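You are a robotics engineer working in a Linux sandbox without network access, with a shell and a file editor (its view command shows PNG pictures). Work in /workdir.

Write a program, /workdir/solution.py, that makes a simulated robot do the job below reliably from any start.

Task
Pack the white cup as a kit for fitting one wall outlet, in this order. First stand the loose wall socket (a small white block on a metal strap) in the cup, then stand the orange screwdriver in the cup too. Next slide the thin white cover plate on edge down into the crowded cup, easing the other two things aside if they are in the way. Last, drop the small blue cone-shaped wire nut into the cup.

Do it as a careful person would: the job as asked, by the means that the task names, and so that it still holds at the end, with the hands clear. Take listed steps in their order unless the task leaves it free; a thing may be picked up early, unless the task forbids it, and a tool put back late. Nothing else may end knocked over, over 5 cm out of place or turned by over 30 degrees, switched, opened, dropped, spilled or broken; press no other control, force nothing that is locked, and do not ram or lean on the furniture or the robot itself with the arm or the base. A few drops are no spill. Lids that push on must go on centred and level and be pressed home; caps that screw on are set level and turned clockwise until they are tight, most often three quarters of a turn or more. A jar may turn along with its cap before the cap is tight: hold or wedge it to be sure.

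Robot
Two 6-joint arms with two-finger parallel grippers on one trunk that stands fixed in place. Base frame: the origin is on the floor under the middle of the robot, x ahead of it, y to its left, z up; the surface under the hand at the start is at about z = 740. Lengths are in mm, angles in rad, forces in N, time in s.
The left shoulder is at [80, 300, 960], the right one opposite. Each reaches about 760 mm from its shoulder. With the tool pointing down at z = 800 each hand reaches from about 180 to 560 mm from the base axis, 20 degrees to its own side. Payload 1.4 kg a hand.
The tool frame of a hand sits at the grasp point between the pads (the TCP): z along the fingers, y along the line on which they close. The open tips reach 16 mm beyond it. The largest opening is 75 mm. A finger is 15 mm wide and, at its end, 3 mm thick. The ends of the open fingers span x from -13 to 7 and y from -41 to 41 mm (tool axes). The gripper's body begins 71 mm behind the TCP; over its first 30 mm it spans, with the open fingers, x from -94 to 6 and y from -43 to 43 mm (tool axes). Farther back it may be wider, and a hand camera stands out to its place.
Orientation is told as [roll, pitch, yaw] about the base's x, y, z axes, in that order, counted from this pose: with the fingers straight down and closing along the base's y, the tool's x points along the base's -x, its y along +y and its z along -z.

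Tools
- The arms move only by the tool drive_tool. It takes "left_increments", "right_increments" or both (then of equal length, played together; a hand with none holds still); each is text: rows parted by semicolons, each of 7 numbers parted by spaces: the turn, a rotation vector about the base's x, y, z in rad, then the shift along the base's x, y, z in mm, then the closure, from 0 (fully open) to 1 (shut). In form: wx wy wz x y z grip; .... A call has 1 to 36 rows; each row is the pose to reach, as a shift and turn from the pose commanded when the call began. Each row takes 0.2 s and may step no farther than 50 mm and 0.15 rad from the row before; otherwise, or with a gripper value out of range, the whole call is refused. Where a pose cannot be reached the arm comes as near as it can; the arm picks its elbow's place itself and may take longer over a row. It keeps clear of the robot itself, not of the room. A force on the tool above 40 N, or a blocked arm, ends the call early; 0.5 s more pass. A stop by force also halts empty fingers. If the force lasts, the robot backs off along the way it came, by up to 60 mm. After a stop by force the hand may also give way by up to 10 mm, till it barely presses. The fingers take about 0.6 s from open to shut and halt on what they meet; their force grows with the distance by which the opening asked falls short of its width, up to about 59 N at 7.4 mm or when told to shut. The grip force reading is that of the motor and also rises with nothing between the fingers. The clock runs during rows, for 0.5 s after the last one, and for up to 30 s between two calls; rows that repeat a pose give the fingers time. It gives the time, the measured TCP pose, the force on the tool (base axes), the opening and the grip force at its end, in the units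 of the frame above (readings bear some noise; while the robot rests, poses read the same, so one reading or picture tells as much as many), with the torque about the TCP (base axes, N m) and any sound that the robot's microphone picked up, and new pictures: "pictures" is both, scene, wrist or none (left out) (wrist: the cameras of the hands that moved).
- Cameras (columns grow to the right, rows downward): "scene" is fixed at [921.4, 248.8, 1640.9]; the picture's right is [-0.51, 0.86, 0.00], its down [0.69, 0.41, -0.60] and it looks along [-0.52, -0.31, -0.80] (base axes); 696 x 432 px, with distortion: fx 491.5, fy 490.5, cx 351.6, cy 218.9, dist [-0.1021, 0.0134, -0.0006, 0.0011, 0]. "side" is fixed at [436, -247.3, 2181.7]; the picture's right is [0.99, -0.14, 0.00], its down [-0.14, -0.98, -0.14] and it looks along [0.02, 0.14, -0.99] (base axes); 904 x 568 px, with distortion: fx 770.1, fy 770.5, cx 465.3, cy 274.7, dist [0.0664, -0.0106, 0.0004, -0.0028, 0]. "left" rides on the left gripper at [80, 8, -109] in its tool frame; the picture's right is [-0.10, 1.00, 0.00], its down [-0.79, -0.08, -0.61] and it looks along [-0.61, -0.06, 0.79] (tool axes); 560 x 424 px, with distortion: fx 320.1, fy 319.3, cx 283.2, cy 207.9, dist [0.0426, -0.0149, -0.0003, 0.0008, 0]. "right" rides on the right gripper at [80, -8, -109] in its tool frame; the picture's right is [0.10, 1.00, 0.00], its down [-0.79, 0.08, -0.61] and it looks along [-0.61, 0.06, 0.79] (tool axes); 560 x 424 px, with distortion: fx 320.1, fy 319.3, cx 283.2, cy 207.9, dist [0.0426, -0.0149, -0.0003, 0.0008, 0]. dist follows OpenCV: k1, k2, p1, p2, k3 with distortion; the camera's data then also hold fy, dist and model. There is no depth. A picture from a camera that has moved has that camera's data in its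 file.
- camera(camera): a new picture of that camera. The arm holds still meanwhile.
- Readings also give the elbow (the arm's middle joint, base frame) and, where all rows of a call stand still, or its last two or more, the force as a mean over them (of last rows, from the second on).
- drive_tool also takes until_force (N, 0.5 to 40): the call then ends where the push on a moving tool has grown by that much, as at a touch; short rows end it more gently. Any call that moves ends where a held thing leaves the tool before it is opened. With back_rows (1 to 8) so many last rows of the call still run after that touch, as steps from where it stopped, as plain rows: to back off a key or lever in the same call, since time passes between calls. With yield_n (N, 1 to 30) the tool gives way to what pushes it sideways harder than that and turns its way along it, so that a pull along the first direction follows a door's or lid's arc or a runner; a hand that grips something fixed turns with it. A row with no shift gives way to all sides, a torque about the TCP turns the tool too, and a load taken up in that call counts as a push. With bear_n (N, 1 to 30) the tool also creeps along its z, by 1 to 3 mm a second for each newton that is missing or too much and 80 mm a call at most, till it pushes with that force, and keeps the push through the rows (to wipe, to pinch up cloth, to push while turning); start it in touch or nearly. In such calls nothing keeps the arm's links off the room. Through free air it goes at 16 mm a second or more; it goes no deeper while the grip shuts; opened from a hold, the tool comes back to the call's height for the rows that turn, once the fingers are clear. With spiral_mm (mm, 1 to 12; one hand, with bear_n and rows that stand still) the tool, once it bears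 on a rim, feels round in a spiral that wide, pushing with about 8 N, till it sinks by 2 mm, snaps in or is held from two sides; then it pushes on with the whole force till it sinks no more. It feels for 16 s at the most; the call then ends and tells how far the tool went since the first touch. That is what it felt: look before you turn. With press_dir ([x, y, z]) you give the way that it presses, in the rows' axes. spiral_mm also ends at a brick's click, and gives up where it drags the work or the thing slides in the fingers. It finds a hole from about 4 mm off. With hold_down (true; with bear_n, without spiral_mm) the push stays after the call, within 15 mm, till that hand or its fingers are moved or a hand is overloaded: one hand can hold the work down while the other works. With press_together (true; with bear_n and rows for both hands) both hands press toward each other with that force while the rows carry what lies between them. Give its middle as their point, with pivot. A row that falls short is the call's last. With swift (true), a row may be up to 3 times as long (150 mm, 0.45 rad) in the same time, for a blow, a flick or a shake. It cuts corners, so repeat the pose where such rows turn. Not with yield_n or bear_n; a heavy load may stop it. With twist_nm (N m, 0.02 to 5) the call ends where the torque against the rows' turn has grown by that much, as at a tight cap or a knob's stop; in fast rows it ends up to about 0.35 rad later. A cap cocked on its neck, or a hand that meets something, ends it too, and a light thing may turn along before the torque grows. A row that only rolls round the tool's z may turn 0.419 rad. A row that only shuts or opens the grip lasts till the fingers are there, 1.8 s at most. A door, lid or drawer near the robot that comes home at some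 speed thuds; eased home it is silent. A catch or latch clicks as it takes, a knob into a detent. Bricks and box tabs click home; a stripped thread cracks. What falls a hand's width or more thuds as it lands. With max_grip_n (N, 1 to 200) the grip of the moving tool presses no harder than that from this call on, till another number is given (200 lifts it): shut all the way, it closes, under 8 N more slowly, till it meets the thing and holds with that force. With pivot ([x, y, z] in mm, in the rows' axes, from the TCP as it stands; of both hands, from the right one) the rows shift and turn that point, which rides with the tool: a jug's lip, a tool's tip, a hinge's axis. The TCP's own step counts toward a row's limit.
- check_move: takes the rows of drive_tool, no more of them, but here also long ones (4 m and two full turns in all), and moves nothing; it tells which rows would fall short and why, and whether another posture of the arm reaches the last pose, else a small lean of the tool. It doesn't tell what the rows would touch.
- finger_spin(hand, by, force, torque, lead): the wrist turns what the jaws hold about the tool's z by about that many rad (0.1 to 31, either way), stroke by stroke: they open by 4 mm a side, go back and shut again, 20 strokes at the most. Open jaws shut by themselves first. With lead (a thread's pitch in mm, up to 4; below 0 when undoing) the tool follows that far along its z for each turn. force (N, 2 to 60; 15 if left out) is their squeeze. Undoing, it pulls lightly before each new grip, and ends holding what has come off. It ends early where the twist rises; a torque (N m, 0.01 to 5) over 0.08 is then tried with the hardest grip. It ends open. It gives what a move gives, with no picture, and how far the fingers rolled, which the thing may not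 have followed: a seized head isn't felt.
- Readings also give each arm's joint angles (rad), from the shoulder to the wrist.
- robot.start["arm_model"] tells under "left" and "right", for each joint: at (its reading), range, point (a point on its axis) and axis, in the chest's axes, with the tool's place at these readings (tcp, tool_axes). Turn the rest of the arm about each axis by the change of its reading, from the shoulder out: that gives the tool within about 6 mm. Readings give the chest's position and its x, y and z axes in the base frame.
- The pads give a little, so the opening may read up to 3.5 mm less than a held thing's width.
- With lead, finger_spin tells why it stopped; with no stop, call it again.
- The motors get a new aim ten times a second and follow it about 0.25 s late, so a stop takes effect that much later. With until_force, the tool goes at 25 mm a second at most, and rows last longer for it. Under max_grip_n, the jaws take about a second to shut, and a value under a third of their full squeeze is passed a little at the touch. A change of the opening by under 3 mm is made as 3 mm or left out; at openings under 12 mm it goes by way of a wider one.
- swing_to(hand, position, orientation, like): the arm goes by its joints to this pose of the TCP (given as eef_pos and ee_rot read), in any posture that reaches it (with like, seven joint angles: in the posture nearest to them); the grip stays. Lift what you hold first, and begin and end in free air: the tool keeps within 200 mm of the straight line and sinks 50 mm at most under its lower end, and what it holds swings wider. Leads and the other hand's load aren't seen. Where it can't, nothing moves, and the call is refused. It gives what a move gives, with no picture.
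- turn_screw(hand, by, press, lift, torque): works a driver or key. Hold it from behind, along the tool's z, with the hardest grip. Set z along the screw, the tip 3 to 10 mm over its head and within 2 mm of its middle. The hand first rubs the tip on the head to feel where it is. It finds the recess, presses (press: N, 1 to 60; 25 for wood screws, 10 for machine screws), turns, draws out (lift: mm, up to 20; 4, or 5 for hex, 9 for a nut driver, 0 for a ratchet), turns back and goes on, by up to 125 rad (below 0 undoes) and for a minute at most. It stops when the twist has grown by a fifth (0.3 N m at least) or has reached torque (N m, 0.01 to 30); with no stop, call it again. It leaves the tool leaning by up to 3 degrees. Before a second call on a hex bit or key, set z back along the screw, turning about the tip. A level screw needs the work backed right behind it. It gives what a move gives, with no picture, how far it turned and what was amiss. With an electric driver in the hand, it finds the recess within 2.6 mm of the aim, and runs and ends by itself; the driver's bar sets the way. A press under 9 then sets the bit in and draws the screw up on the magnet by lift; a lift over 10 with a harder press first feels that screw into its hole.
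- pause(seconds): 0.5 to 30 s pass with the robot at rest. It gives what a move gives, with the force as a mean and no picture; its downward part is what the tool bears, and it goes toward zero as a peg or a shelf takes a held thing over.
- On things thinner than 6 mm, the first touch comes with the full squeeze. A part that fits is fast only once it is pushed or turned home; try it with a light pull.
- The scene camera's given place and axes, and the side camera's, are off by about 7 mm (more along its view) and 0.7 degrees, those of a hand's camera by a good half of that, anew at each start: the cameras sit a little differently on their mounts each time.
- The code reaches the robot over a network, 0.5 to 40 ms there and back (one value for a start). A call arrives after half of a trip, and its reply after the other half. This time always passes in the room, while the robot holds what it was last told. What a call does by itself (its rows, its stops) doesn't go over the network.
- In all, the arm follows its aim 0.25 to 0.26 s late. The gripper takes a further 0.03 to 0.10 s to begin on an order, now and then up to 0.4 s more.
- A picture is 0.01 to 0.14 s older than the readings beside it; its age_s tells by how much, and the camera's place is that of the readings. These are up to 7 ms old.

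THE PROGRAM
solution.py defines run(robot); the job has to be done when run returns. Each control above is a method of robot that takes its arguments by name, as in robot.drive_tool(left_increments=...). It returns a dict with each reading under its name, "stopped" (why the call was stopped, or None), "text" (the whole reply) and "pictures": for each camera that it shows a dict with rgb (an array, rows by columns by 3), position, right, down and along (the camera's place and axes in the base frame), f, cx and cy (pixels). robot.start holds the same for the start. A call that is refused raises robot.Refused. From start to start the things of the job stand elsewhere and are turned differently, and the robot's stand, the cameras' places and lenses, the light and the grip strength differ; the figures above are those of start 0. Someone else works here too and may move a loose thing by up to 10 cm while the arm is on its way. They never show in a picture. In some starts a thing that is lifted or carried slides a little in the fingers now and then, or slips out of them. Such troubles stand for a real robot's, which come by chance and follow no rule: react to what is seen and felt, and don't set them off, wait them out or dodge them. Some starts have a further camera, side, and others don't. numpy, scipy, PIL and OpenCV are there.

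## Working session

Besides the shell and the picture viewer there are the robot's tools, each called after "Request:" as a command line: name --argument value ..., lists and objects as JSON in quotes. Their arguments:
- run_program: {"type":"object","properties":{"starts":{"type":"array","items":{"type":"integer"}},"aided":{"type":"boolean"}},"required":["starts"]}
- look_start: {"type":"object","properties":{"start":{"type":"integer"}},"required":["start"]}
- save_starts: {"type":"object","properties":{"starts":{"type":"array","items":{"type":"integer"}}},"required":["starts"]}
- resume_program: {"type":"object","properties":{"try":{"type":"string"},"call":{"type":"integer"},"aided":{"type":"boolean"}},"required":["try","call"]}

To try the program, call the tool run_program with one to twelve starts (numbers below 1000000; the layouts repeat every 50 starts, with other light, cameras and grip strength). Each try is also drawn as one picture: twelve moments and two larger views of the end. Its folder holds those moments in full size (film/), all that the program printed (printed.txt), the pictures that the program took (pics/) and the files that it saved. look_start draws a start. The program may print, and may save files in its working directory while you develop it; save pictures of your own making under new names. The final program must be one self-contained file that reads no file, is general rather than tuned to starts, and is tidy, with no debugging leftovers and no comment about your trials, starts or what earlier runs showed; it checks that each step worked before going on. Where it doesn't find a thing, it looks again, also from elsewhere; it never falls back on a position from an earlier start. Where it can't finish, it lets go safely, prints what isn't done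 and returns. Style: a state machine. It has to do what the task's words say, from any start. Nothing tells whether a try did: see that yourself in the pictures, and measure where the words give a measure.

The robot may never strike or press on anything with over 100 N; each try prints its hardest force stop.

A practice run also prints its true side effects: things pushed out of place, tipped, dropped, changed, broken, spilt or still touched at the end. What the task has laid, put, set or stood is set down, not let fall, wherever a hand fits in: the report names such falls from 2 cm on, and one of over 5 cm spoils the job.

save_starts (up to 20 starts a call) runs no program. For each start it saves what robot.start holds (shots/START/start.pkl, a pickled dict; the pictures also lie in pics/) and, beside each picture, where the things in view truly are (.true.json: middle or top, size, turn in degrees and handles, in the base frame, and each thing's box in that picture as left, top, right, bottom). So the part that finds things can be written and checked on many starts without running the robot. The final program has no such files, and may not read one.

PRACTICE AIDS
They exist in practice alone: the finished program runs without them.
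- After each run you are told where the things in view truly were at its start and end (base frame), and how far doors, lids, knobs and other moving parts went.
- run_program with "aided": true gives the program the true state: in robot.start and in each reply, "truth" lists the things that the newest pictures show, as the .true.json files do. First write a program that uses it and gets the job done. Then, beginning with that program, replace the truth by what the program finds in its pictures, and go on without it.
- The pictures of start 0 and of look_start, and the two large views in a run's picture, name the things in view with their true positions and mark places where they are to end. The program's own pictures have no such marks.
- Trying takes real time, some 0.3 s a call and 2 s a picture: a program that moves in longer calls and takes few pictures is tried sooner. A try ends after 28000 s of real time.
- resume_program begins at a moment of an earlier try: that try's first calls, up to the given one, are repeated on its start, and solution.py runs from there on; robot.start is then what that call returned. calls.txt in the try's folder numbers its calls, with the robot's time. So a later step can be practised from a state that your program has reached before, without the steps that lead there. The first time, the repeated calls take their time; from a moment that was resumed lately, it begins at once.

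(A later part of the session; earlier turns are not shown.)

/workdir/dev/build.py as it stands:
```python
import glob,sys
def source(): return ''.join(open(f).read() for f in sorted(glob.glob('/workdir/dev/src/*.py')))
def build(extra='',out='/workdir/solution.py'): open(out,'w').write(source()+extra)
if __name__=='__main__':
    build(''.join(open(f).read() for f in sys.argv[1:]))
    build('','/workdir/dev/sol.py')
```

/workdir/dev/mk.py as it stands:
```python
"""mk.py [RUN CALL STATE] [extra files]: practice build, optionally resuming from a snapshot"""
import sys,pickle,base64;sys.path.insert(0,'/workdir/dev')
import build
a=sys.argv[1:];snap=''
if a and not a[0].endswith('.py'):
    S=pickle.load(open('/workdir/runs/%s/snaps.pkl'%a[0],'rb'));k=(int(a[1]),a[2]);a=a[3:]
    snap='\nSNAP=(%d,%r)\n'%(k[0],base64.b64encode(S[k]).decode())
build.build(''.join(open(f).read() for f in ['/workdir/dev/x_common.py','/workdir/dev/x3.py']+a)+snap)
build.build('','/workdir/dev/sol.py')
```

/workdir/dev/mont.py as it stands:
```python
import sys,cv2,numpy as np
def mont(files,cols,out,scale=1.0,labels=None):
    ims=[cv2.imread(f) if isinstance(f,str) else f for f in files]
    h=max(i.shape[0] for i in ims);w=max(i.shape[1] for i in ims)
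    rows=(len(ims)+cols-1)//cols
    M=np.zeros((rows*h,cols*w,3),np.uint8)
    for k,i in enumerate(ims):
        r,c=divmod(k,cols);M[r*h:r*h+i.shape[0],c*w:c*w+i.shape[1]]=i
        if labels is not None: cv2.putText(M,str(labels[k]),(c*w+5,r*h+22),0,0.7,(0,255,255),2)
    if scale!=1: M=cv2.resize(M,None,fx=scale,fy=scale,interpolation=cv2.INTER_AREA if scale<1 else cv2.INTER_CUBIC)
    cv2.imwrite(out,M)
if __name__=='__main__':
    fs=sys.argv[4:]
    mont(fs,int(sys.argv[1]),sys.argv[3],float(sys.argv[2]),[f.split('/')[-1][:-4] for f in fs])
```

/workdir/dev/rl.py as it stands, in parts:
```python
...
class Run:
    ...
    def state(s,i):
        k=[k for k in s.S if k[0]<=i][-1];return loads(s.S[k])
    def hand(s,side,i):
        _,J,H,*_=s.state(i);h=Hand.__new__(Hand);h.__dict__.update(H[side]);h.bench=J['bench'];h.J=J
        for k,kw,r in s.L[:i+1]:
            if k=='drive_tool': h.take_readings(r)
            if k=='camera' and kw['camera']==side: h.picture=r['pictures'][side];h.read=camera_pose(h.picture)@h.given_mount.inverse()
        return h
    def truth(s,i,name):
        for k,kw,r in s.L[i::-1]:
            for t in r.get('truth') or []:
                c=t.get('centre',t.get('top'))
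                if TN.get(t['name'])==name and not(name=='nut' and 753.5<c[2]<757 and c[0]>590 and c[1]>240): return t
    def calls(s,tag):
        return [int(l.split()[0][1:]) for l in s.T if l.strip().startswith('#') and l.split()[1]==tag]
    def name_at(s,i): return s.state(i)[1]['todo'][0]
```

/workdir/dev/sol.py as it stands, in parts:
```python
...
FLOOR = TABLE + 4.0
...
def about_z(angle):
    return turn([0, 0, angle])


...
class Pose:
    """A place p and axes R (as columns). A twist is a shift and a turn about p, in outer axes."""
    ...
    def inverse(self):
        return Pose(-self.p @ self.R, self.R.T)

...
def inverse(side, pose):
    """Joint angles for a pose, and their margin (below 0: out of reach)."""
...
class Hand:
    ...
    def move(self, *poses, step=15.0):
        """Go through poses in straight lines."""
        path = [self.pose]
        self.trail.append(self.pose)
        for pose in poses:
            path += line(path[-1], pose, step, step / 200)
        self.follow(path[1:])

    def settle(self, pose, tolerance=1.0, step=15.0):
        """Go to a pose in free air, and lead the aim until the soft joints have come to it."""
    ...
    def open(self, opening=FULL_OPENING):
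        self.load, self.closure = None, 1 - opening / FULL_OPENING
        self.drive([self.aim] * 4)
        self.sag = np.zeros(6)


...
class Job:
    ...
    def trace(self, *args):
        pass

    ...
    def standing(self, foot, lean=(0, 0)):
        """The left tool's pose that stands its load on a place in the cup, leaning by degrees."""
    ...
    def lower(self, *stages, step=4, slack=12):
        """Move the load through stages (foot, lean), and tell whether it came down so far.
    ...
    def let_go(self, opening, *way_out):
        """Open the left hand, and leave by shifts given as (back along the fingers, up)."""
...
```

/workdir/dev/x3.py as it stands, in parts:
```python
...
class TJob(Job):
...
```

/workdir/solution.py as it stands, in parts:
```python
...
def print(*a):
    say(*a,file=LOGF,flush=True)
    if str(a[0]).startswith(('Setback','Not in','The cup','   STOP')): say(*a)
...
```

```bash
cd /workdir; cat > dev/peek2.py <<'E'
def run(robot):
    r=robot.start
    print(r['left_eef_pos'],r['left_ee_rot'],r['left_opening'],r['left_ft_force'])
    for t in r.get('truth') or []:
        if 'recept' in t['name'] or 'cup' in t['name']: print(t['name'],t.get('centre',t.get('top')),t['yaw'],t.get('tilt'),t.get('foot_top_z'))
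E
cp dev/peek2.py solution.py; python3 dev/seq.py 062_start7055 76 83 socket | cut -c1-200; grep -n "def find_in_fingers" -A42 dev/src/03_vision.py; grep -n "def fit" -A48 dev/src/03_vision.py; grep -n "def driver_outline" -B8 -A28 dev/src/02_shapes.py
```

```text
76 138.0s driL cup [580  70 744] op 17 tcp [ -3  -2 251] f [ 2 -3 -1] | soc [  9  -1 180] y-118 t90
77 138.7s driL cup [580  70 744] op 17 tcp [ -5  -3 249] f [ 8 -3  0] | soc [  6  -2 175] y-119 t88
78 140.3s driL cup [597  63 744] op 0 tcp [-21  -7 207] f [-1  1  2] | soc [ 1 -5 36] y-172 t50
79 141.9s driL cup [597  63 744] op 12 tcp [-21  -6 208] f [ 0  0 -1] | soc [ 1 -5 36] y-172 t50
80 145.4s driL cup [597  63 744] op 12 tcp [-392  157  266] f [4 2 3] | soc [ 1 -5 36] y-172 t50
81 146.1s swi cup [597  63 744] | soc [ 1 -5 36] y-172 t50
82 149.8s driL cup [597  63 744] op 75 tcp [-85 -13 179] f [-5  2  0] | soc [ 1 -5 36] y-172 t50
83 0.0s cam cup [597  63 744] | soc [ 1 -5 36] y-172 t50
365:def find_in_fingers(view, name, guess, aside):
366-    """Fit a thing that the fingers are coming to, in the tool's axes."""
367-    poses = [guess.turned_about(guess @ [(guess.inverse().p)[0], 0, 0],
368-                                about_y(tip * DEG) @ about_z(swing * DEG))
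369-             for tip in range(-28, 29, 4) for swing in (0, -4, 4)]
370-    steps = np.arange(-16, 17, 2)
371-    shifts = lattice(steps, steps[abs(steps) <= aside], steps)
372-    return fit(view, aloft(name), best_match(view, aloft(name), poses, shifts, 2, 10),
373-               (4, 2, 4, 2, 6, 2))
374-
375-
376-def find_held(view, name, tool, held):
377-    """Fit a held thing that is seen from the side: as it was gripped, unless it has slid."""
378-    sightings = []
379-    for swing, slip in ((6, 8), (39, 22)):
380-        poses = [tool @ held.turned_about(np.zeros(3), about_y(tip * DEG))
381-                 for tip in range(-swing, swing + 1, 3)]
382-        steps = np.arange(-slip, slip + 1, 2)
383-        guess = best_match(view, aloft(name), poses, lattice(steps, (0,), steps), play=12)
384-        sightings.append(fit(view, aloft(name), guess, (4, 1.5, 4, 1, 2.5, 1.5), (3, 2, 2)))
385-    gripped, slid = sightings
386-    return slid if slid.score > gripped.score + 0.06 else gripped
387-
388-
389-def find_in_cup(view, name):
390-    """Fit a thing that stands in the cup, in the cup's axes."""
391-    near = bearing(view.pose.p)
392-    view.clear *= 1 - view.cover(np.vstack([arc(UP * z, 49, near - 1.6, near + 1.6, 12, 0)[:, :3]
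393-                                            for z in (0, RIM - FLOOR)])) * (1 - view.cover(MOUTH))
394-    steps = (-4, -2, 0, 2, 4)
395-    guess = best_match(view, aloft(name), stances(name), lattice(steps, steps, (0,)))
396-    return fit(view, aloft(name), guess, (3, 3, 2, 3, 3, 3), (3, 2, 2))
397-
398-
399-def fit_silhouette(view, pixels, corners, start, yaws):
400-    """The pose on the table at which a convex body best covers a patch of pixels."""
401-    patch = np.zeros(view.clear.shape, np.uint8)
402-    cv2.fillConvexPoly(patch, cv2.convexHull(pixels.astype(np.int32)), 1)
403-    patch, clear = patch[::2, ::2], view.clear[::2, ::2] > 0
404-
405-    def pose(state):
406-        return Pose([state[0], state[1], TABLE], about_z(state[2]))
407-
166:def fit(view, outline, guess, spread, reaches=(5, 4, 3, 2.5, 2, 2)):
167-    """Draw a pose onto the picture's edges; spread is how far (mm, degrees) it may be off."""
168-    pose, prior = guess, np.diag((np.array(spread) * [1, 1, 1, DEG, DEG, DEG]) ** -2.0)
169-    for reach in reaches:
170-        rows = outline_at(view, outline, pose)
171-        pixels, normals = view.edges(rows)
172-        offsets = np.arange(-reach, reach + 0.1, 0.25)
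173-        line = pixels + offsets[:, None, None] * normals
174-        sideways = normals[:, ::-1] * [1.5, -1.5]
175-        strength = sum(view.agreement(rows, line + k * sideways, normals) for k in (-1, 0, 1)) / 3
176-        peaks = np.zeros_like(strength)
177-        peaks[1:-1] = strength[1:-1] * ((strength[1:-1] >= strength[2:])
178-                                        & (strength[1:-1] >= strength[:-2]))
179-        best = (peaks * np.exp(-0.5 * (offsets / reach) ** 2)[:, None]).argmax(0)
180-        trust = np.clip(peaks[best, np.arange(len(rows))] / 0.02, 0, 1) * view.shows(rows[:, :3])
181-        trust *= (0.7 + 0.3 * np.abs(rows[:, 6])) * np.where(rows[:, 7] == LIGHT, 1, 0.7)
182-        pull = np.stack([((view.project(rows[:, :3] + axis * 0.1) - pixels) * normals).sum(1) * 10
183-                         for axis in np.eye(3)], 1)
184-        design = np.c_[pull, np.cross(rows[:, :3] - pose.p, pull)]
185-        step = np.zeros(6)
186-        for soft in (reach, reach / 2, 0.7, 0.7):
187-            weights = trust ** 2 / (1 + ((offsets[best] - design @ step) / soft) ** 2) / 0.7 ** 2
188-            information = design.T * weights @ design + prior
189-            step = np.linalg.solve(information, design.T @ (weights * offsets[best])
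190-                                   - prior @ guess.twist_to(pose))
191-        pose = pose.twisted(step)
192-    rows = outline_at(view, outline, pose)
193-    shown = view.shows(rows[:, :3])
194-    score = view.agreement(rows, *view.edges(rows), view.field(0)).sum() / max(shown.sum(), 20)
195-    covariance = np.linalg.inv(information)
196-    covariance[:3, :3] += np.outer(pose.p - view.pose.p, pose.p - view.pose.p) * SIZE_DOUBT ** 2
197-    return Sighting(pose, covariance, score, shown.mean())
198-
199-
200-def bench_grid(window, height):
201-    xs, ys = (np.arange(window[0][k], window[1][k], CELL) for k in (0, 1))
202-    return np.dstack([*np.meshgrid(xs, ys), np.full((len(ys), len(xs)), height)])
203-
204-
205-def pattern_guesses(view, shape, window):
206-    """Resting poses at which a level pattern best matches the picture, seen from above."""
207-    height = shape.height + shape.pattern[:, 2].mean()
208-    margin = shape.half[0] + 10
209-    grid = bench_grid(window + [[-margin], [margin]], height)
210-    pixels = view.project(grid)
211-    clear = cv2.erode(sample(view.clear, pixels), np.ones((3, 3)))
212-    fineness = view.focal[0] * CELL / max(view.pose.p[2] - height, 60.0)
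213-    light = cv2.GaussianBlur(view.planes[..., LIGHT], (0, 0), max(0.3, fineness / 2))
214-    field = directions(slopes(cv2.GaussianBlur(sample(light, pixels), (0, 0), 0.7)))
--
399:def fit_silhouette(view, pixels, corners, start, yaws):
400-    """The pose on the table at which a convex body best covers a patch of pixels."""
401-    patch = np.zeros(view.clear.shape, np.uint8)
402-    cv2.fillConvexPoly(patch, cv2.convexHull(pixels.astype(np.int32)), 1)
403-    patch, clear = patch[::2, ::2], view.clear[::2, ::2] > 0
404-
405-    def pose(state):
406-        return Pose([state[0], state[1], TABLE], about_z(state[2]))
407-
408-    def misfit(state):
409-        cover = np.zeros(patch.shape, np.uint8)
410-        hull = cv2.convexHull((view.project(pose(state) @ corners) * 4).astype(np.int32))
411-        cv2.fillConvexPoly(cover, hull, 1, shift=3)
412-        return ((cover != patch) & clear).sum() / patch.sum()
413-
414-    def descend(state):
415-        for step in (16, 16, 8, 8, 8, 4, 4, 4, 2, 2, 1):
416-            moves = np.vstack([np.zeros(3), np.eye(3), -np.eye(3)]) * [step, step, step * DEG]
417-            state = min(state + moves, key=misfit)
418-        return state
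419-
420-    best = min((descend(np.r_[start[:2], yaw]) for yaw in yaws), key=misfit)
421-    return pose(best), misfit(best)
422-
423-
424-def find_clutter(view, name):
425-    """Where a thing stands that the hands must keep off, if the picture shows it well."""
426-    kind = CLUTTER[name]
427-    patches = [blob for blob in blobs(view, kind.colour, TABLE + kind.corners[:, 2].mean(),
428-                                      BENCH - [[0, 0], [120, 0]]) if blob[1] > 1200]
429-    if patches:
430-        place, _, pixels = max(patches, key=lambda blob: blob[1])
431-        pose, misfit = fit_silhouette(view, pixels, kind.corners, place, kind.yaws)
432-        if misfit < 0.6 and view.shows(pose @ kind.corners).mean() > 0.55:
433-            return Sighting(pose, None, 1 - misfit, 1.0)
434-    return None
119-    return outline
120-
121-
122-def cup_outline(eye):
123-    return np.vstack([CUP_RIM, flanks((-104, 39.8), (-20, 43.6), eye, 12, 0),
124-                      collar(-5.7, 49.0, eye, 12, 0), collar(-110, 39.0, eye, 8, 0)])
125-
126-
127:def driver_outline(eye):
128-    eye = Z_ALONG_X.inverse() @ eye
129-    return placed(np.vstack([
130-        dome(-86.5, 15.8, eye, -0.7, 0.7, 5), flanks((-94, 15.2), (-87, 16.4), eye, 2, 1, WARMTH),
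131-        collar(-86, 16.3, eye, 6, -1, WARMTH), flanks((-83, 16.4), (-52, 16.4), eye, 8, -1),
132-        flanks((-50, 16.3), (-25, 13.4), eye, 7, -1), collar(-22, 13.0, eye, 6, 1, WARMTH),
133-        flanks((-18, 12.4), (-5, 13.3), eye, 4, 1, WARMTH), dome(-7, 13.5, eye, 1.75, 2.45, 3),
134-        dome(-7, 13.5, eye, -2.45, -1.75, 3), flanks((12, 2.8), (85, 2.8), eye, 6, 0),
135-        flanks((90, 2.8), (99, 2.6), eye, 3, -1)]), Z_ALONG_X)
136-
137-
138-def finger_outline(opening):
139-    parts = []
140-    for s in (1, -1):
141-        tip, knee, root, inner_tip, inner_root = np.array(
142-            [[7.5, 1.6, 12.5], [7.8, 6.1, -14], [8, 23, -56], [-4.2, -0.7, 12], [-46, 0.5, -35]]
143-        ) * [1, s, 1] + [0, s * opening / 2, 0]
144-        parts += [stroke(tip, knee, 8, s), stroke(knee, root, 14, s),
145-                  stroke(inner_tip, inner_root, 14, -s)]
146-    return np.vstack(parts)
147-
148-
149-def gripper_hulls(opening):
150-    """Convex parts that together cover what a hand's camera sees of its own gripper."""
151-    finger = np.array([[8, 1.6, 14], [8, 6, -14], [8, 25, -56], [8, 25, -70], [-60, 0, -50],
152-                       [-4, -0.6, 13], [7, -0.2, 14]])
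153-    rail = np.array([[x, y, z] for x, z in ((8, -62), (-50, -56), (8, -100)) for y in (-60, 60)])
154-    return [rail] + [finger * [1, s, 1] + [0, s * opening / 2, 0] for s in (1, -1)]
155-
```

Request:
resume_program --try "061_start7276" --call 47 --aided true

```text
start 7276: the program ran to its end; ended at 91 s after 0 calls; force stops 0; side effects: new receptacle is still touched; picture: runs/063_start7276/film.png
truly, at the start (base frame, mm): unfitted wall receptacle middle [450.0, 314.0, 752.0], turned 120.0 degrees; cross screwdriver middle [421.0, -300.0, 755.0], turned -138.0 degrees; outlet cover plate middle [419.0, -84.0, 743.0], turned 177.0 degrees; wire nut middle [428.0, 121.0, 752.0], turned -19.0 degrees; pendulum lock middle [589.0, -390.0, 787.0], turned to -0.0 degrees (shut 0.0, open 44.0); laser level switch middle [624.0, -389.0, 841.0], turned to -0.0 degrees (shut 0.0, open 44.0); flagging tape middle [544.0, -140.0, 755.0], turned -90.0 degrees; laser level middle [630.0, -400.0, 787.0], turned -75.0 degrees; stud finder middle [470.0, -580.0, 756.0], turned 70.0 degrees; stud finder switch middle [455.0, -620.0, 778.0], turned to -0.0 degrees (shut 0.0, open 44.0); wire nut middle [704.0, 374.0, 755.0], turned -97.0 degrees; wire nut middle [732.0, 342.0, 755.0], turned -87.0 degrees; wire nut middle [704.0, 469.0, 755.0], turned -180.0 degrees; electrical box middle [630.0, -580.0, 775.0], turned -40.0 degrees; wire nut middle [732.0, 438.0, 755.0], turned -175.0 degrees; wire nut middle [760.0, 311.0, 755.0], turned -171.0 degrees
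truly, at the end (base frame, mm): unfitted wall receptacle middle [692.0, -47.0, 796.0], turned -123.0 degrees; wash cup top [674.0, -35.0, 744.0], turned 158.0 degrees; cross screwdriver middle [421.0, -300.0, 755.0], turned -138.0 degrees; outlet cover plate middle [419.0, -84.0, 743.0], turned 177.0 degrees; wire nut middle [428.0, 121.0, 752.0], turned -19.0 degrees; brush cup middle [674.0, -35.0, 795.0], turned 158.0 degrees; voltage pen switch middle [809.0, -27.0, 767.0], turned to -0.0 degrees (shut 0.0, open 44.0); voltage pen middle [863.0, -18.0, 751.0], turned 10.0 degrees; flagging tape middle [544.0, -140.0, 755.0], turned -90.0 degrees; water jug middle [905.0, -209.0, 869.0], turned -60.0 degrees; print button middle [950.0, 95.0, 792.0], slid to -0.0 (shut 0.0, open 3.0); water jug cap middle [900.0, -200.0, 993.0], turned -60.0 degrees; label dial middle [950.0, 168.0, 800.0], turned to 0.0 degrees (shut 0.0, open 120.0); laser level switch middle [624.0, -389.0, 841.0], turned to -0.0 degrees (shut 0.0, open 44.0); pendulum lock middle [589.0, -390.0, 787.0], turned to -0.0 degrees (shut 0.0, open 44.0); label printer middle [990.0, 102.0, 765.0], turned -90.0 degrees
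truly, parts that move: pendulum lock turns from 0 (shut) to 44 (open) degrees: -0 at the start, -0 to -0 on the way, -0 at the end; laser level switch turns from 0 (shut) to 44 (open) degrees: -0 at the start, -0 to -0 on the way, -0 at the end; stud finder switch turns from 0 (shut) to 44 (open) degrees: -0 at the start, -0 to -0 on the way, -0 at the end; voltage pen switch turns from 0 (shut) to 44 (open) degrees: -0 at the start, -0 to -0 on the way, -0 at the end; print button slides from 0 (shut) to 3 (open) mm: -0 at the start, -0 to -0 on the way, -0 at the end; label dial turns from 0 (shut) to 120 (open) degrees: 0 at the start, 0 to 0 on the way, 0 at the end
[684.9, -52.9, 855.5] [0.117, -1.216, -0.625] 17.1 [-10.0, 5.6, 3.7]
unfitted wall receptacle [692.0, -47.0, 796.0] -123.0 87 [743.0, 849.0]
brush cup [674.0, -35.0, 795.0] 158.0 0 [740.0, 850.0]
```

Request:
resume_program --try "061_start7276" --call 49 --aided true

```text
start 7276: the program ran to its end; ended at 93 s after 0 calls; force stops 0; side effects: none; picture: runs/064_start7276/film.png
truly, at the start (base frame, mm): unfitted wall receptacle middle [450.0, 314.0, 752.0], turned 120.0 degrees; cross screwdriver middle [421.0, -300.0, 755.0], turned -138.0 degrees; outlet cover plate middle [419.0, -84.0, 743.0], turned 177.0 degrees; wire nut middle [428.0, 121.0, 752.0], turned -19.0 degrees; pendulum lock middle [589.0, -390.0, 787.0], turned to -0.0 degrees (shut 0.0, open 44.0); laser level switch middle [624.0, -389.0, 841.0], turned to -0.0 degrees (shut 0.0, open 44.0); flagging tape middle [544.0, -140.0, 755.0], turned -90.0 degrees; laser level middle [630.0, -400.0, 787.0], turned -75.0 degrees; stud finder middle [470.0, -580.0, 756.0], turned 70.0 degrees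; stud finder switch middle [455.0, -620.0, 778.0], turned to -0.0 degrees (shut 0.0, open 44.0); wire nut middle [704.0, 374.0, 755.0], turned -97.0 degrees; wire nut middle [732.0, 342.0, 755.0], turned -87.0 degrees; wire nut middle [704.0, 469.0, 755.0], turned -180.0 degrees; electrical box middle [630.0, -580.0, 775.0], turned -40.0 degrees; wire nut middle [732.0, 438.0, 755.0], turned -175.0 degrees; wire nut middle [760.0, 311.0, 755.0], turned -171.0 degrees
truly, at the end (base frame, mm): unfitted wall receptacle middle [677.0, -38.0, 780.0], turned -130.0 degrees; wash cup top [674.0, -35.0, 744.0], turned 158.0 degrees; cross screwdriver middle [421.0, -300.0, 755.0], turned -138.0 degrees; outlet cover plate middle [419.0, -84.0, 743.0], turned 177.0 degrees; wire nut middle [428.0, 121.0, 752.0], turned -19.0 degrees; brush cup middle [674.0, -35.0, 795.0], turned 158.0 degrees; voltage pen switch middle [809.0, -27.0, 767.0], turned to -0.0 degrees (shut 0.0, open 44.0); voltage pen middle [863.0, -18.0, 751.0], turned 10.0 degrees; flagging tape middle [544.0, -140.0, 755.0], turned -90.0 degrees; water jug middle [905.0, -209.0, 869.0], turned -60.0 degrees; print button middle [950.0, 95.0, 792.0], slid to -0.0 (shut 0.0, open 3.0); water jug cap middle [900.0, -200.0, 993.0], turned -60.0 degrees; label dial middle [950.0, 168.0, 800.0], turned to 0.0 degrees (shut 0.0, open 120.0); laser level switch middle [624.0, -389.0, 841.0], turned to -0.0 degrees (shut 0.0, open 44.0); pendulum lock middle [589.0, -390.0, 787.0], turned to -0.0 degrees (shut 0.0, open 44.0); label printer middle [990.0, 102.0, 765.0], turned -90.0 degrees
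truly, parts that move: pendulum lock turns from 0 (shut) to 44 (open) degrees: -0 at the start, -0 to -0 on the way, -0 at the end; laser level switch turns from 0 (shut) to 44 (open) degrees: -0 at the start, -0 to -0 on the way, -0 at the end; stud finder switch turns from 0 (shut) to 44 (open) degrees: -0 at the start, -0 to -0 on the way, -0 at the end; voltage pen switch turns from 0 (shut) to 44 (open) degrees: -0 at the start, -0 to -0 on the way, -0 at the end; print button slides from 0 (shut) to 3 (open) mm: -0 at the start, -0 to -0 on the way, -0 at the end; label dial turns from 0 (shut) to 120 (open) degrees: 0 at the start, 0 to 0 on the way, 0 at the end
[686.4, -54.7, 859.5] [0.131, -1.234, -0.64] 29.6 [-0.6, 0.4, 1.8]
unfitted wall receptacle [677.0, -38.0, 780.0] -130.0 50 [732.0, 828.0]
wash cup [674.0, -35.0, 744.0] 158.0 None None
brush cup [674.0, -35.0, 795.0] 158.0 0 [740.0, 850.0]
```

```bash
cd /workdir; cat > dev/t_rel.py <<'E'
exec(open('/workdir/dev/rl.py').read())
import glob
for f in sorted(glob.glob('/workdir/runs/0[3-9]*/trace.txt')):
    run=f.split('/')[-2]
    if int(run[:3])<31: continue
    try: R=Run(run)
    except Exception: continue
    if min(k[0] for k in R.S)>0 or not R.L[0][2].get('truth'): continue
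    for i in R.calls('down'):
        if R.name_at(i)!='socket': continue
        J=R.state(i)[1];o=run
        for j in (i,i+1,i+2,i+3):
            c=R.truth(j,'cup');cp=c.get('top',c.get('centre'));C=Pose([*cp[:2],FLOOR],about_z(J['facing'])).inverse()
            t=R.truth(j,'socket');o+=' | %s t%d y%d'%((C@t['centre']).round().astype(int),t['tilt'],(t['yaw']-math.degrees(J['facing']))%180-90)
        print(o)
E
timeout 550 python3 dev/t_rel.py
```

```text
035_start1001 | [22 -1 53] t87 y-3 | [22 -1 53] t87 y-3 | [22 -1 52] t87 y-3 | [22 -1 52] t87 y-3
035_start1004 | [22  0 52] t88 y-2 | [22  0 52] t88 y-2 | [22 -1 52] t87 y-1 | [22 -1 52] t87 y-1
035_start1007 | [22 -2 55] t86 y-4 | [22 -2 53] t86 y-4 | [22 -5 52] t86 y-6 | [22 -5 52] t86 y-6
035_start1010 | [21  2 52] t86 y-4 | [21  2 52] t86 y-4 | [21  2 52] t85 y0 | [21  2 52] t85 y1
035_start1013 | [22 -1 52] t88 y-2 | [22 -1 52] t88 y-2 | [23 -2 52] t87 y-2 | [23 -2 52] t87 y-2
035_start1016 | [22  0 52] t86 y-3 | [22  0 52] t86 y-3 | [22  0 52] t86 y-2 | [22  0 52] t86 y-2
035_start1019 | [21 -2 52] t87 y-2 | [22 -2 52] t87 y-3 | [22 -2 52] t86 y-3 | [22 -2 52] t86 y-3
035_start1025 | [21 -1 52] t88 y-5 | [21 -1 52] t88 y-4 | [21 -2 52] t87 y-4 | [21 -2 52] t87 y-4
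035_start1028 | [22 -1 52] t88 y-3 | [22 -1 52] t88 y-3 | [23 -2 52] t87 y-4 | [23 -2 52] t87 y-4
035_start1034 | [20  0 52] t89 y-3 | [20  0 52] t89 y-3 | [22  0 52] t87 y-2 | [22  0 52] t87 y-2
037_start1037 | [21  0 52] t88 y1 | [21  0 52] t88 y1 | [22  0 52] t87 y1 | [22  0 52] t87 y1
037_start2000 | [21 -1 52] t88 y-5 | [21 -1 52] t88 y-5 | [21 -3 52] t87 y-5 | [21 -3 52] t87 y-5
037_start2003 | [21  0 52] t88 y-1 | [21  0 52] t88 y-1 | [22  0 52] t87 y-1 | [22  0 52] t87 y-1
037_start2006 | [21 -2 52] t87 y-4 | [21 -2 52] t87 y-4 | [22 -3 52] t87 y-5 | [22 -3 52] t87 y-5
037_start2009 | [21  0 52] t88 y-1 | [21  0 52] t88 y-1 | [23  0 52] t87 y-2 | [23  0 52] t87 y-2
037_start2012 | [23 -2 52] t87 y-5 | [23 -2 52] t87 y-5 | [23 -2 52] t87 y-5 | [23 -2 52] t87 y-5
037_start2015 | [22 -1 52] t86 y1 | [22 -1 52] t86 y1 | [22 -1 52] t86 y1 | [22 -1 52] t86 y1
037_start2018 | [22 -2 52] t88 y-4 | [22 -2 52] t88 y-4 | [23 -3 52] t87 y-4 | [23 -3 52] t87 y-4
037_start2021 | [20 -2 52] t89 y-5 | [20 -2 52] t89 y-5 | [22 -1 52] t87 y-4 | [22 -1 52] t87 y-4
037_start2024 | [21 -2 52] t88 y-3 | [21 -2 52] t88 y-3 | [21 -2 52] t87 y-3 | [21 -2 52] t87 y-3
037_start2027 | [22 -1 52] t86 y-4 | [23 -2 52] t87 y-4 | [23 -2 52] t87 y-4 | [23 -2 52] t87 y-4
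037_start2030 | [23  1 52] t87 y0 | [23  1 52] t87 y0 | [23  0 52] t87 y0 | [23  0 52] t87 y0
038_start3002 | [21 -1 52] t87 y-5 | [21 -1 52] t87 y-5 | [21 -2 52] t87 y-4 | [21 -2 52] t87 y-4
038_start3005 | [22 -2 52] t88 y-3 | [22 -2 52] t88 y-3 | [22 -1 52] t87 y-3 | [22 -1 52] t87 y-3
038_start3008 | [21 -1 52] t88 y-5 | [21 -1 53] t88 y-5 | [22 -2 52] t87 y-4 | [22 -2 52] t87 y-4
038_start3011 | [21 -3 52] t87 y-4 | [20 -2 52] t87 y-3 | [21 -3 52] t86 y-3 | [21 -3 52] t86 y-3
038_start3014 | [22  0 52] t88 y-2 | [22  0 52] t88 y-2 | [23  0 52] t87 y-2 | [23  0 52] t87 y-2
038_start3017 | [22  0 52] t88 y-3 | [21  0 52] t88 y-3 | [22 -1 52] t87 y-2 | [22 -1 52] t87 y-2
038_start3020 | [21 -1 52] t88 y-3 | [22 -1 52] t88 y-3 | [22 -2 52] t87 y-3 | [22 -2 52] t87 y-3
038_start3023 | [21 -1 52] t88 y-3 | [21 -1 52] t88 y-3 | [22 -2 52] t87 y-3 | [22 -2 52] t87 y-3
038_start3026 | [22 -2 52] t86 y-3 | [22 -2 52] t86 y-3 | [21 -3 52] t87 y-3 | [21 -3 52] t87 y-3
038_start3032 | [22 -1 54] t88 y-3 | [23 -2 53] t88 y-3 | [22 -1 51] t86 y-1 | [22 -1 51] t86 y-1
038_start3035 | [21  0 52] t88 y-3 | [21  0 52] t88 y-3 | [22 -1 52] t86 y-2 | [22 -1 52] t86 y-2
041_start40 | [18  4 52] t87 y-4 | [19  3 52] t87 y-4 | [19  3 51] t86 y-4 | [19  3 51] t86 y-4
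041_start45 | [22  0 58] t89 y-3 | [22 -2 58] t89 y-3 | [23 -1 52] t87 y-4 | [23 -1 52] t87 y-4
048_start40 | [21  1 52] t86 y-5 | [21  1 52] t86 y-5 | [21  0 52] t85 y-4 | [21  0 52] t85 y-4
048_start4000 | [21 -1 52] t87 y-4 | [21 -2 52] t87 y-4 | [21 -3 52] t87 y-4 | [21 -3 52] t87 y-4
048_start4027 | [18 -2 54] t89 y-2 | [20 -3 54] t89 y-2 | [22 -2 52] t87 y-1 | [22 -2 52] t87 y-1
048_start4033 | [22  0 52] t87 y-3 | [22  0 52] t87 y-3 | [22 -1 52] t86 y-3 | [22 -1 52] t86 y-3
048_start4040 | [21  2 52] t87 y-4 | [20  2 52] t87 y-4 | [20  2 52] t87 y-4 | [20  2 52] t87 y-4
048_start4041 | [21  0 52] t88 y-4 | [22  0 52] t87 y-3 | [22 -2 52] t87 y-4 | [22 -2 52] t87 y-4
048_start4042 | [21  0 53] t88 y-3 | [21  1 52] t89 y-3 | [22  0 52] t87 y-2 | [22  0 52] t87 y-2
048_start4043 | [21 -1 52] t88 y-4 | [21 -2 52] t88 y-4 | [22 -2 52] t87 y-3 | [22 -2 52] t87 y-3
048_start4045 | [23 -2 52] t86 y-4 | [23 -2 52] t86 y-4 | [23 -4 52] t86 y-5 | [23 -4 52] t86 y-5
048_start4047 | [21 -1 52] t89 y-2 | [21 -1 52] t89 y-2 | [23  0 52] t87 y0 | [23  0 52] t87 y0
048_start4049 | [18 -6 52] t87 y-3 | [18 -6 52] t87 y-3 | [20 -6 52] t87 y-4 | [20 -6 52] t87 y-4
050_start2000 | [21 -3 52] t87 y-5 | [21 -3 52] t87 y-5 | [21 -3 52] t87 y-5 | [21 -3 52] t87 y-5
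050_start3008 | [20  4 52] t87 y-4 | [21  3 52] t87 y-4 | [21  3 52] t87 y-3 | [21  3 52] t87 y-3
050_start4004 | [22  1 52] t87 y-3 | [22  1 52] t87 y-3 | [22  0 52] t87 y-2 | [22  0 52] t87 y-2
050_start4035 | [21 -1 52] t88 y-4 | [21 -1 52] t88 y-4 | [22  0 52] t87 y-3 | [22  0 52] t87 y-3
050_start4040 | [20  3 52] t87 y-4 | [20  3 52] t87 y-4 | [21  2 52] t87 y-4 | [21  2 52] t87 y-4
055_start5613 | [22 -1 52] t88 y-2 | [22 -1 52] t88 y-2 | [23 -1 52] t87 y-1 | [23 -1 52] t87 y-1
055_start5826 | [21 -1 53] t87 y-4 | [21 -1 52] t87 y-3 | [21 -3 52] t87 y-3 | [21 -3 52] t87 y-3
055_start6090 | [20  4 52] t87 y-4 | [20  4 52] t87 y-4 | [20  5 51] t84 y9 | [21  4 51] t84 y9
062_start7276 | [21 -3 52] t86 y-5 | [21 -2 52] t86 y-5 | [21 -4 52] t87 y-5 | [21 -4 52] t87 y-5
062_start7441 | [21 -3 51] t85 y-5 | [21 -3 51] t85 y-5 | [21 -3 51] t85 y-5 | [21 -3 51] t85 y-5
```

Request:
resume_program --try "061_start7276" --call 48 --aided true

```text
start 7276: the program ran to its end; ended at 92 s after 0 calls; force stops 0; side effects: new receptacle is still touched; picture: runs/065_start7276/film.png
truly, at the start (base frame, mm): unfitted wall receptacle middle [450.0, 314.0, 752.0], turned 120.0 degrees; cross screwdriver middle [421.0, -300.0, 755.0], turned -138.0 degrees; outlet cover plate middle [419.0, -84.0, 743.0], turned 177.0 degrees; wire nut middle [428.0, 121.0, 752.0], turned -19.0 degrees; pendulum lock middle [589.0, -390.0, 787.0], turned to -0.0 degrees (shut 0.0, open 44.0); laser level switch middle [624.0, -389.0, 841.0], turned to -0.0 degrees (shut 0.0, open 44.0); flagging tape middle [544.0, -140.0, 755.0], turned -90.0 degrees; laser level middle [630.0, -400.0, 787.0], turned -75.0 degrees; stud finder middle [470.0, -580.0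, 756.0], turned 70.0 degrees; stud finder switch middle [455.0, -620.0, 778.0], turned to -0.0 degrees (shut 0.0, open 44.0); wire nut middle [704.0, 374.0, 755.0], turned -97.0 degrees; wire nut middle [732.0, 342.0, 755.0], turned -87.0 degrees; wire nut middle [704.0, 469.0, 755.0], turned -180.0 degrees; electrical box middle [630.0, -580.0, 775.0], turned -40.0 degrees; wire nut middle [732.0, 438.0, 755.0], turned -175.0 degrees; wire nut middle [760.0, 311.0, 755.0], turned -171.0 degrees
truly, at the end (base frame, mm): unfitted wall receptacle middle [694.0, -47.0, 797.0], turned -123.0 degrees; wash cup top [675.0, -35.0, 744.0], turned 159.0 degrees; cross screwdriver middle [421.0, -300.0, 755.0], turned -138.0 degrees; outlet cover plate middle [419.0, -84.0, 743.0], turned 177.0 degrees; wire nut middle [428.0, 121.0, 752.0], turned -19.0 degrees; brush cup middle [675.0, -35.0, 795.0], turned 159.0 degrees; voltage pen switch middle [809.0, -27.0, 767.0], turned to -0.0 degrees (shut 0.0, open 44.0); voltage pen middle [863.0, -18.0, 751.0], turned 10.0 degrees; flagging tape middle [544.0, -140.0, 755.0], turned -90.0 degrees; water jug middle [905.0, -209.0, 869.0], turned -60.0 degrees; print button middle [950.0, 95.0, 792.0], slid to -0.0 (shut 0.0, open 3.0); water jug cap middle [900.0, -200.0, 993.0], turned -60.0 degrees; label dial middle [950.0, 168.0, 800.0], turned to 0.0 degrees (shut 0.0, open 120.0); laser level switch middle [624.0, -389.0, 841.0], turned to -0.0 degrees (shut 0.0, open 44.0); pendulum lock middle [589.0, -390.0, 787.0], turned to -0.0 degrees (shut 0.0, open 44.0); label printer middle [990.0, 102.0, 765.0], turned -90.0 degrees
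truly, parts that move: pendulum lock turns from 0 (shut) to 44 (open) degrees: -0 at the start, -0 to -0 on the way, -0 at the end; laser level switch turns from 0 (shut) to 44 (open) degrees: -0 at the start, -0 to -0 on the way, -0 at the end; stud finder switch turns from 0 (shut) to 44 (open) degrees: -0 at the start, -0 to -0 on the way, -0 at the end; voltage pen switch turns from 0 (shut) to 44 (open) degrees: -0 at the start, -0 to -0 on the way, -0 at the end; print button slides from 0 (shut) to 3 (open) mm: -0 at the start, -0 to -0 on the way, -0 at the end; label dial turns from 0 (shut) to 120 (open) degrees: 0 at the start, 0 to 0 on the way, 0 at the end
[684.8, -54.7, 857.2] [0.126, -1.223, -0.637] 17.9 [-2.2, 1.6, 1.3]
unfitted wall receptacle [694.0, -47.0, 797.0] -123.0 87 [744.0, 850.0]
wash cup [675.0, -35.0, 744.0] 159.0 None None
brush cup [675.0, -35.0, 795.0] 159.0 0 [740.0, 850.0]
```

```bash
cd /workdir; cat > /tmp/t.py <<'E'
exec(open('/workdir/dev/rl.py').read())
R=Run('062_start7276')
i=[i for i in R.calls('down') if R.name_at(i)=='socket'][0]
for j in range(i-4,i+4):
    k,kw,r=R.L[j];print(j,r['left_eef_pos'],r['left_ee_rot'],r['left_opening'],r['left_ft_force'],r['left_moment'],r['left_joint angles'])
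R=Run('062_start7441');ims=[]
for i in R.calls('meet')[:2]:
    h=R.hand('left',i);ims.append(h.picture['rgb'][:,:,::-1])
R=Run('062_start7055')
for i in R.calls('meet')[:1]:
    h=R.hand('left',i);ims.append(h.picture['rgb'][:,:,::-1])
i=R.calls('inspect')[0];ims.append(R.hand('left',i).picture['rgb'][:,:,::-1])
mont(ims,2,'/tmp/a.png')
E
python3 /tmp/t.py
```

```text
46 [669.0, -41.1, 986.1] [0.146, -1.281, -0.649] 17.1 [2.3, -2.6, -2.7] [0.01, -0.08, 0.05] [0.518, 0.915, 0.0, 0.995, -0.051, 1.59, -0.038]
47 [670.6, -45.6, 946.9] [0.141, -1.274, -0.648] 17.1 [-1.9, 0.5, 2.2] [0.01, 0.08, -0.06] [0.522, 0.969, 0.0, 1.045, -0.152, 1.592, -0.037]
48 [679.9, -50.8, 881.1] [0.121, -1.23, -0.627] 17.1 [-7.3, 4.2, 1.2] [0.05, 0.03, 0.01] [0.522, 1.126, 0.0, 0.972, -0.188, 1.592, -0.035]
49 [680.4, -51.4, 875.5] [0.122, -1.22, -0.625] 17.1 [-2.6, 1.4, 1.1] [0.01, 0.0, -0.06] [0.524, 1.143, 0.0, 0.951, -0.175, 1.597, -0.035]
50 [685.3, -54.7, 857.0] [0.115, -1.22, -0.625] 17.1 [-0.4, 0.5, 1.5] [0.03, 0.06, 0.03] [0.522, 1.208, 0.0, 0.901, -0.188, 1.59, -0.035]
51 [685.7, -54.0, 856.1] [0.115, -1.222, -0.623] 17.9 [-12.6, 6.5, 1.5] [-0.04, -0.08, 0.02] [0.522, 1.208, 0.0, 0.901, -0.19, 1.59, -0.035]
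52 [685.9, -55.8, 858.1] [0.117, -1.225, -0.626] 29.6 [-3.4, 2.5, 1.3] [0.0, 0.03, 0.0] [0.524, 1.21, 0.0, 0.895, -0.192, 1.59, -0.035]
53 [637.8, -24.8, 923.8] [0.111, -1.211, -0.62] 29.6 [10.4, -6.3, -2.6] [0.02, 0.03, 0.02] [0.518, 0.84, 0.0, 1.325, -0.236, 1.588, -0.035]
```

View /tmp/a.png

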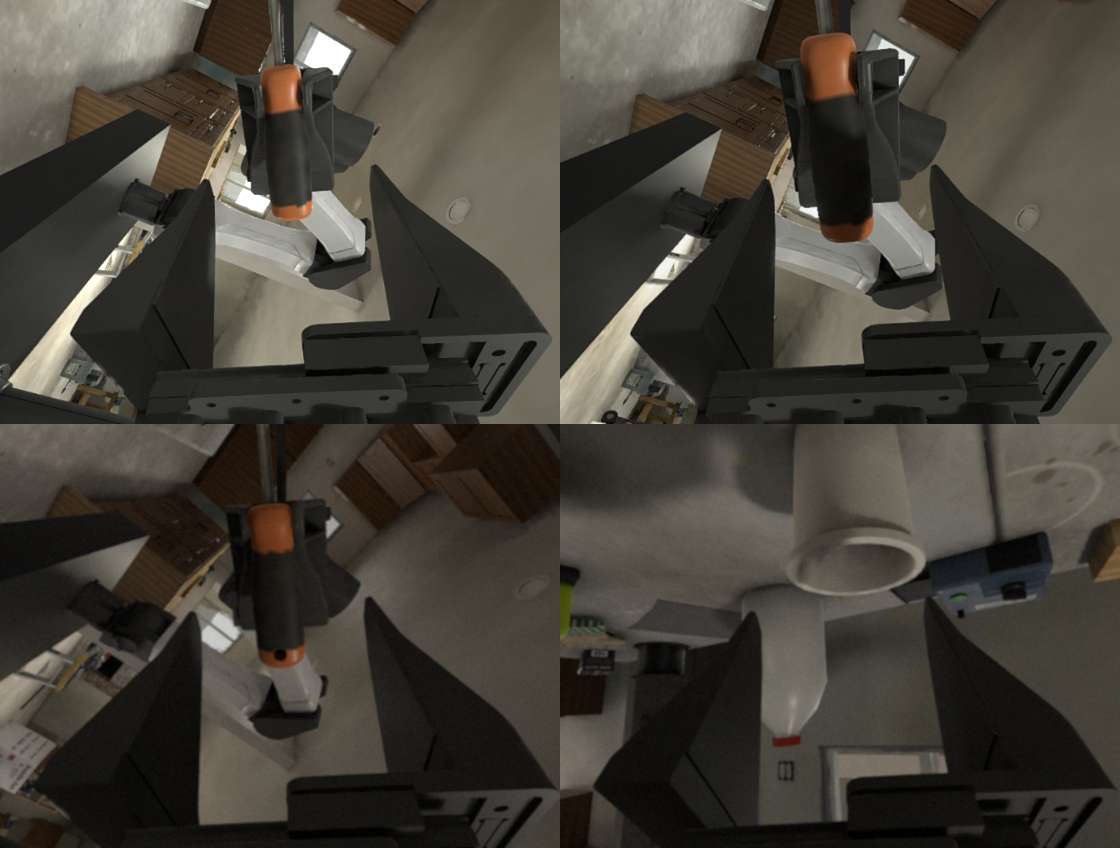

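```bash
cd /workdir; sed -e "s/runs\/0\[3-9\]\*/runs\/0[0-3]*/; s/if int(run\[:3\])<31: continue/if int(run[:3])>=35: continue/; s/if min(k\[0\] for k in R.S)>0 or not/if min(k[0] for k in R.S)>0 or not/" dev/t_rel.py > /tmp/t.py; sed -i "s/        print(o)/        if re.search(r't([4-7][0-9]|8[0-3]) ',o): print(o)/" /tmp/t.py; timeout 500 python3 /tmp/t.py 2>&1 | tail -40; grep -h "inspect [01]" runs/0[45]*/trace.txt | grep -v "scr\|pla" | awk '{print $3}' | sort | tr '\n' ' '
```

```text
023_start5 | [16 -4 52] t86 y-3 | [16 -4 52] t86 y-3 | [19 -5 51] t83 y-6 | [19 -5 51] t83 y-6
025_start0 | [15 -3 51] t84 y-4 | [15 -3 51] t84 y-4 | [ 4 -1 36] t49 y-16 | [ 4 -1 36] t49 y-16
0.46/0.29 0.47/0.29 0.50/0.27 0.53/0.30 0.55/0.30 0.55/0.30 0.58/0.29 0.58/0.30 0.59/0.30 0.60/0.29 0.61/0.29 0.61/0.29 0.61/0.29 0.61/0.30 0.62/0.27 0.63/0.29 0.63/0.31 0.64/0.27 0.65/0.27 0.65/0.29 0.69/0.30 0.70/0.27 0.80/0.29 
```

```bash
cd /workdir; grep -n "stand_socket" runs/062_start7441/trace.txt runs/062_start7276/trace.txt runs/055_start5613/trace.txt runs/055_start6090/trace.txt; cat > dev/e_a.py <<'E'

def _ss(s):
    s.left.move(s.standing((3, -1, 80), (1, 0)), step=10)
    s.left.settle(s.standing((-6, -2, 16), (8, 0)), 1.5, step=10)
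    s.lower(*(((-8, -2, z), (8, 0)) for z in (9, -1)), step=3)
    return s.let_go(30, (10, 22), (60, 50))
TJob.stand_socket=_ss
def _sd(s):
    s.left.settle(s.standing((-26, 0, 110),(2,0)), 1.5,step=12);s.trace('a',s.left)
    s.left.settle(s.standing((-31, 0, 30),(4,0)), 1.5,step=12);s.trace('a',s.left)
    for p,l in (((-33,0,14),4),((-33,0,5),4),((-26,0,3),2),((-18,0,3),0),((-10,0,3),0),((-2,0,3),-2),((6,0,3),-3),((12,0,3),-3),((-10,0,10),0)):
        s.left.move(s.standing(p,(l,0)),step=3);s.trace('a',s.left)
    s.todo=[];s.finish=lambda:None
TJob.stand_screwdriver=_sd
E
c=$(grep "stand_socket" runs/055_start6090/trace.txt | head -1 | awk '{print $1}'); echo $c; python3 dev/mk.py 055_start6090 $c stand_socket dev/e_a.py
```

```text
runs/062_start7441/trace.txt:21: 27    59s stand_socket socket
runs/062_start7276/trace.txt:31: 46    86s stand_socket socket
runs/055_start5613/trace.txt:21: 28    68s stand_socket socket
runs/055_start6090/trace.txt:32: 43    77s stand_socket socket
43
```

Request:
resume_program --try "055_start6090" --call 43 --aided true

```text
start 6090: the program ran to its end; ended at 174 s after 59 calls; force stops 0; side effects: screwdriver is still touched; picture: runs/066_start6090/film.png
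truly, at the start (base frame, mm): unfitted wall receptacle middle [556.0, 185.0, 752.0], turned 52.0 degrees; wash cup top [649.0, -63.0, 744.0], turned 159.0 degrees; cross screwdriver middle [377.0, -385.0, 755.0], turned 33.0 degrees; outlet cover plate middle [504.0, 31.0, 743.0], turned -58.0 degrees; wire nut middle [603.0, 71.0, 752.0], turned -16.0 degrees; laser level switch middle [574.0, -389.0, 841.0], turned to -0.0 degrees (shut 0.0, open 44.0); laser level middle [580.0, -400.0, 787.0], turned -75.0 degrees; flagging tape middle [510.0, -140.0, 755.0], turned -90.0 degrees; wire nut middle [654.0, 374.0, 755.0], turned -97.0 degrees; stud finder middle [420.0, -580.0, 756.0], turned 70.0 degrees; wire nut middle [682.0, 342.0, 755.0], turned -87.0 degrees; stud finder switch middle [405.0, -620.0, 778.0], turned to -0.0 degrees (shut 0.0, open 44.0); wire nut middle [654.0, 469.0, 755.0], turned -180.0 degrees; wire nut middle [710.0, 311.0, 755.0], turned -171.0 degrees; wire nut middle [682.0, 438.0, 755.0], turned -175.0 degrees; electrical box middle [580.0, -580.0, 775.0], turned -40.0 degrees
truly, at the end (base frame, mm): unfitted wall receptacle middle [677.0, -79.0, 780.0], turned 62.0 degrees; wash cup top [673.0, -77.0, 744.0], turned 153.0 degrees; cross screwdriver middle [647.0, -59.0, 850.0], turned -22.0 degrees; outlet cover plate middle [504.0, 31.0, 743.0], turned -58.0 degrees; wire nut middle [603.0, 71.0, 752.0], turned -16.0 degrees; brush cup middle [673.0, -77.0, 795.0], turned 153.0 degrees; voltage pen switch middle [759.0, -27.0, 767.0], turned to -0.0 degrees (shut 0.0, open 44.0); flagging tape middle [510.0, -140.0, 755.0], turned -90.0 degrees; voltage pen middle [813.0, -18.0, 751.0], turned 10.0 degrees; water jug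 cap middle [850.0, -200.0, 993.0], turned -60.0 degrees; water jug middle [855.0, -209.0, 869.0], turned -60.0 degrees; laser level switch middle [574.0, -389.0, 841.0], turned to -0.0 degrees (shut 0.0, open 44.0); print button middle [900.0, 95.0, 792.0], slid to -0.0 (shut 0.0, open 3.0); pendulum lock middle [539.0, -390.0, 787.0], turned to -0.0 degrees (shut 0.0, open 44.0); stud finder middle [420.0, -580.0, 756.0], turned 70.0 degrees; laser level middle [580.0, -400.0, 787.0], turned -75.0 degrees
truly, parts that move: laser level switch turns from 0 (shut) to 44 (open) degrees: -0 at the start, -0 to -0 on the way, -0 at the end; stud finder switch turns from 0 (shut) to 44 (open) degrees: -0 at the start, -0 to -0 on the way, -0 at the end; voltage pen switch turns from 0 (shut) to 44 (open) degrees: -0 at the start, -0 to -0 on the way, -0 at the end; print button slides from 0 (shut) to 3 (open) mm: -0 at the start, -0 to -0 on the way, -0 at the end; label dial turns from 0 (shut) to 120 (open) degrees: 0 at the start, 0 to 0 on the way, 0 at the end; label printer switch turns from 0 (shut) to 44 (open) degrees: 0 at the start, 0 to 0 on the way, 0 at the end; pendulum lock turns from 0 (shut) to 44 (open) degrees: -0 at the start, -0 to -0 on the way, -0 at the end
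```

```bash
cd /workdir; r=$(ls runs | tail -1); grep -v " see " runs/$r/trace.txt | cut -c1-200
```

```text
 43    77s stand_socket socket
      #7 h-1 foot [-7  2  2] mid [ 7  2 53] cup err [2.9 1. ]  | soc [ 5  5 54] t82
      #7 down foot [-7  2  2] mid [ 7  2 53] cup err [2.9 1. ]  | soc [ 5  5 54] t82
 53    90s inspect socket
      #12 inspect 0.44/0.20 mid [ 9.  4. 37.] lean [33.  4.] cup err [ 2.2 -1.1]  | soc [ 5  2 36] t50
 55    92s locate screwdriver
 58   100s choose screwdriver
      #15 choose 1.27 ('right', array([-7., -0.,  4.]), 90) None
 58   100s approach screwdriver
 60   104s grasp screwdriver
      #22 at grasp off [1.3 0.7 0.7] z -0.7 [-0.9, 0.4, 2.2]
      #23 gripped 26.6 49.9
 67   112s hand_over screwdriver
      #28 meet 0.66/0.83 [-0.1  3.8  0.5] [ 0.1  3.  -0.4] est c [30.8  2.7 71.9] slant 87.1 TRUE c [32.6 -2.4 71.2] slant 83.3
      #30 meet 0.61/0.78 [-1.  -1.3 -0.6] [0.1 0.1 0.1] est c [52.6 -3.1 36.8] slant 84.6 TRUE c [54.5 -7.9 36.6] slant 80.8
      #33 gripped 31.7 50.1
 79   141s carry screwdriver
 84   150s align screwdriver
      #43 watch 0.72/0.63 [-0.1  0.2 -1.8] [ 0.2  0.5 -0. ] mid [-17.5  -0.1 234.1] lean 0.1 cup err [1.6 1.4]  | scr [-15  -2 230] t86 h[-19  -3 287] b-163
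      #46 hover foot [-17   0 129] mid [-17   0 231] cup err [1.6 1.4]  | scr [-16  -1 228] t86 h[-20  -3 284] b-163 | soc [ 5  2 36] t50
 89   158s stand_screwdriver screwdriver
      #48 a foot [-26   1 110] mid [-23   1 212] cup err [1.6 1.4]  | scr [-21  -1 209] t88 h[-23  -1 265] b-175 | soc [ 5  2 36] t50
      #50 a foot [-31  -1  29] mid [-24  -1 131] cup err [3. 1.]  | scr [-22   1 127] t90 h[-21   0 184] b-59 | soc [ 5  1 36] t49
      #51 a foot [-33  -1  14] mid [-26  -1 116] cup err [3. 1.]  | scr [-22   0 113] t90 h[-23   0 169] b-149 | soc [ 5  1 36] t49
      #52 a foot [-31  -2   8] mid [-24  -2 109] cup err [1.6 1.4]  | scr [-23   1 107] t90 h[-23   0 163] b-104 | soc [ 4  0 36] t49
      #53 a foot [-24   0   7] mid [-21   0 109] cup err [-5.9  0.3]  | scr [-27   0 107] t88 h[-29   0 163] b-175 | soc [ 4  0 36] t49
      #54 a foot [-16   0   7] mid [-17   0 109] cup err [-14.   0.]  | scr [-31   0 107] t86 h[-35   0 163] b-175 | soc [ 4  0 36] t49
      #55 a foot [-6  1  7] mid [ -8   1 109] cup err [-23.4   0.1]  | scr [-31   0 107] t85 h[-36   0 163] b175 | soc [ 4  0 36] t49
      #56 a foot [0 1 7] mid [ -5   1 109] cup err [-29.2   0.1]  | scr [-34   0 106] t84 h[-41   0 163] b-175 | soc [ 4  0 36] t49
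      #57 a foot [ 9 -1  8] mid [  2  -1 109] cup err [-37.8   0.7]  | scr [-36   1 107] t83 h[-44   0 163] b-178 | soc [ 4  0 36] t50
      #58 a foot [16  0  7] mid [  8   1 109] cup err [-44.2   1.5]  | scr [-36   1 107] t82 h[-45   1 162] b-175 | soc [ 4  0 37] t51
      #59 a foot [-6  1  8] mid [ -7   1 110] cup err [-23.9   1. ]  | scr [-32   2 106] t86 h[-36   1 163] b-163 | soc [ 4  0 36] t49
```

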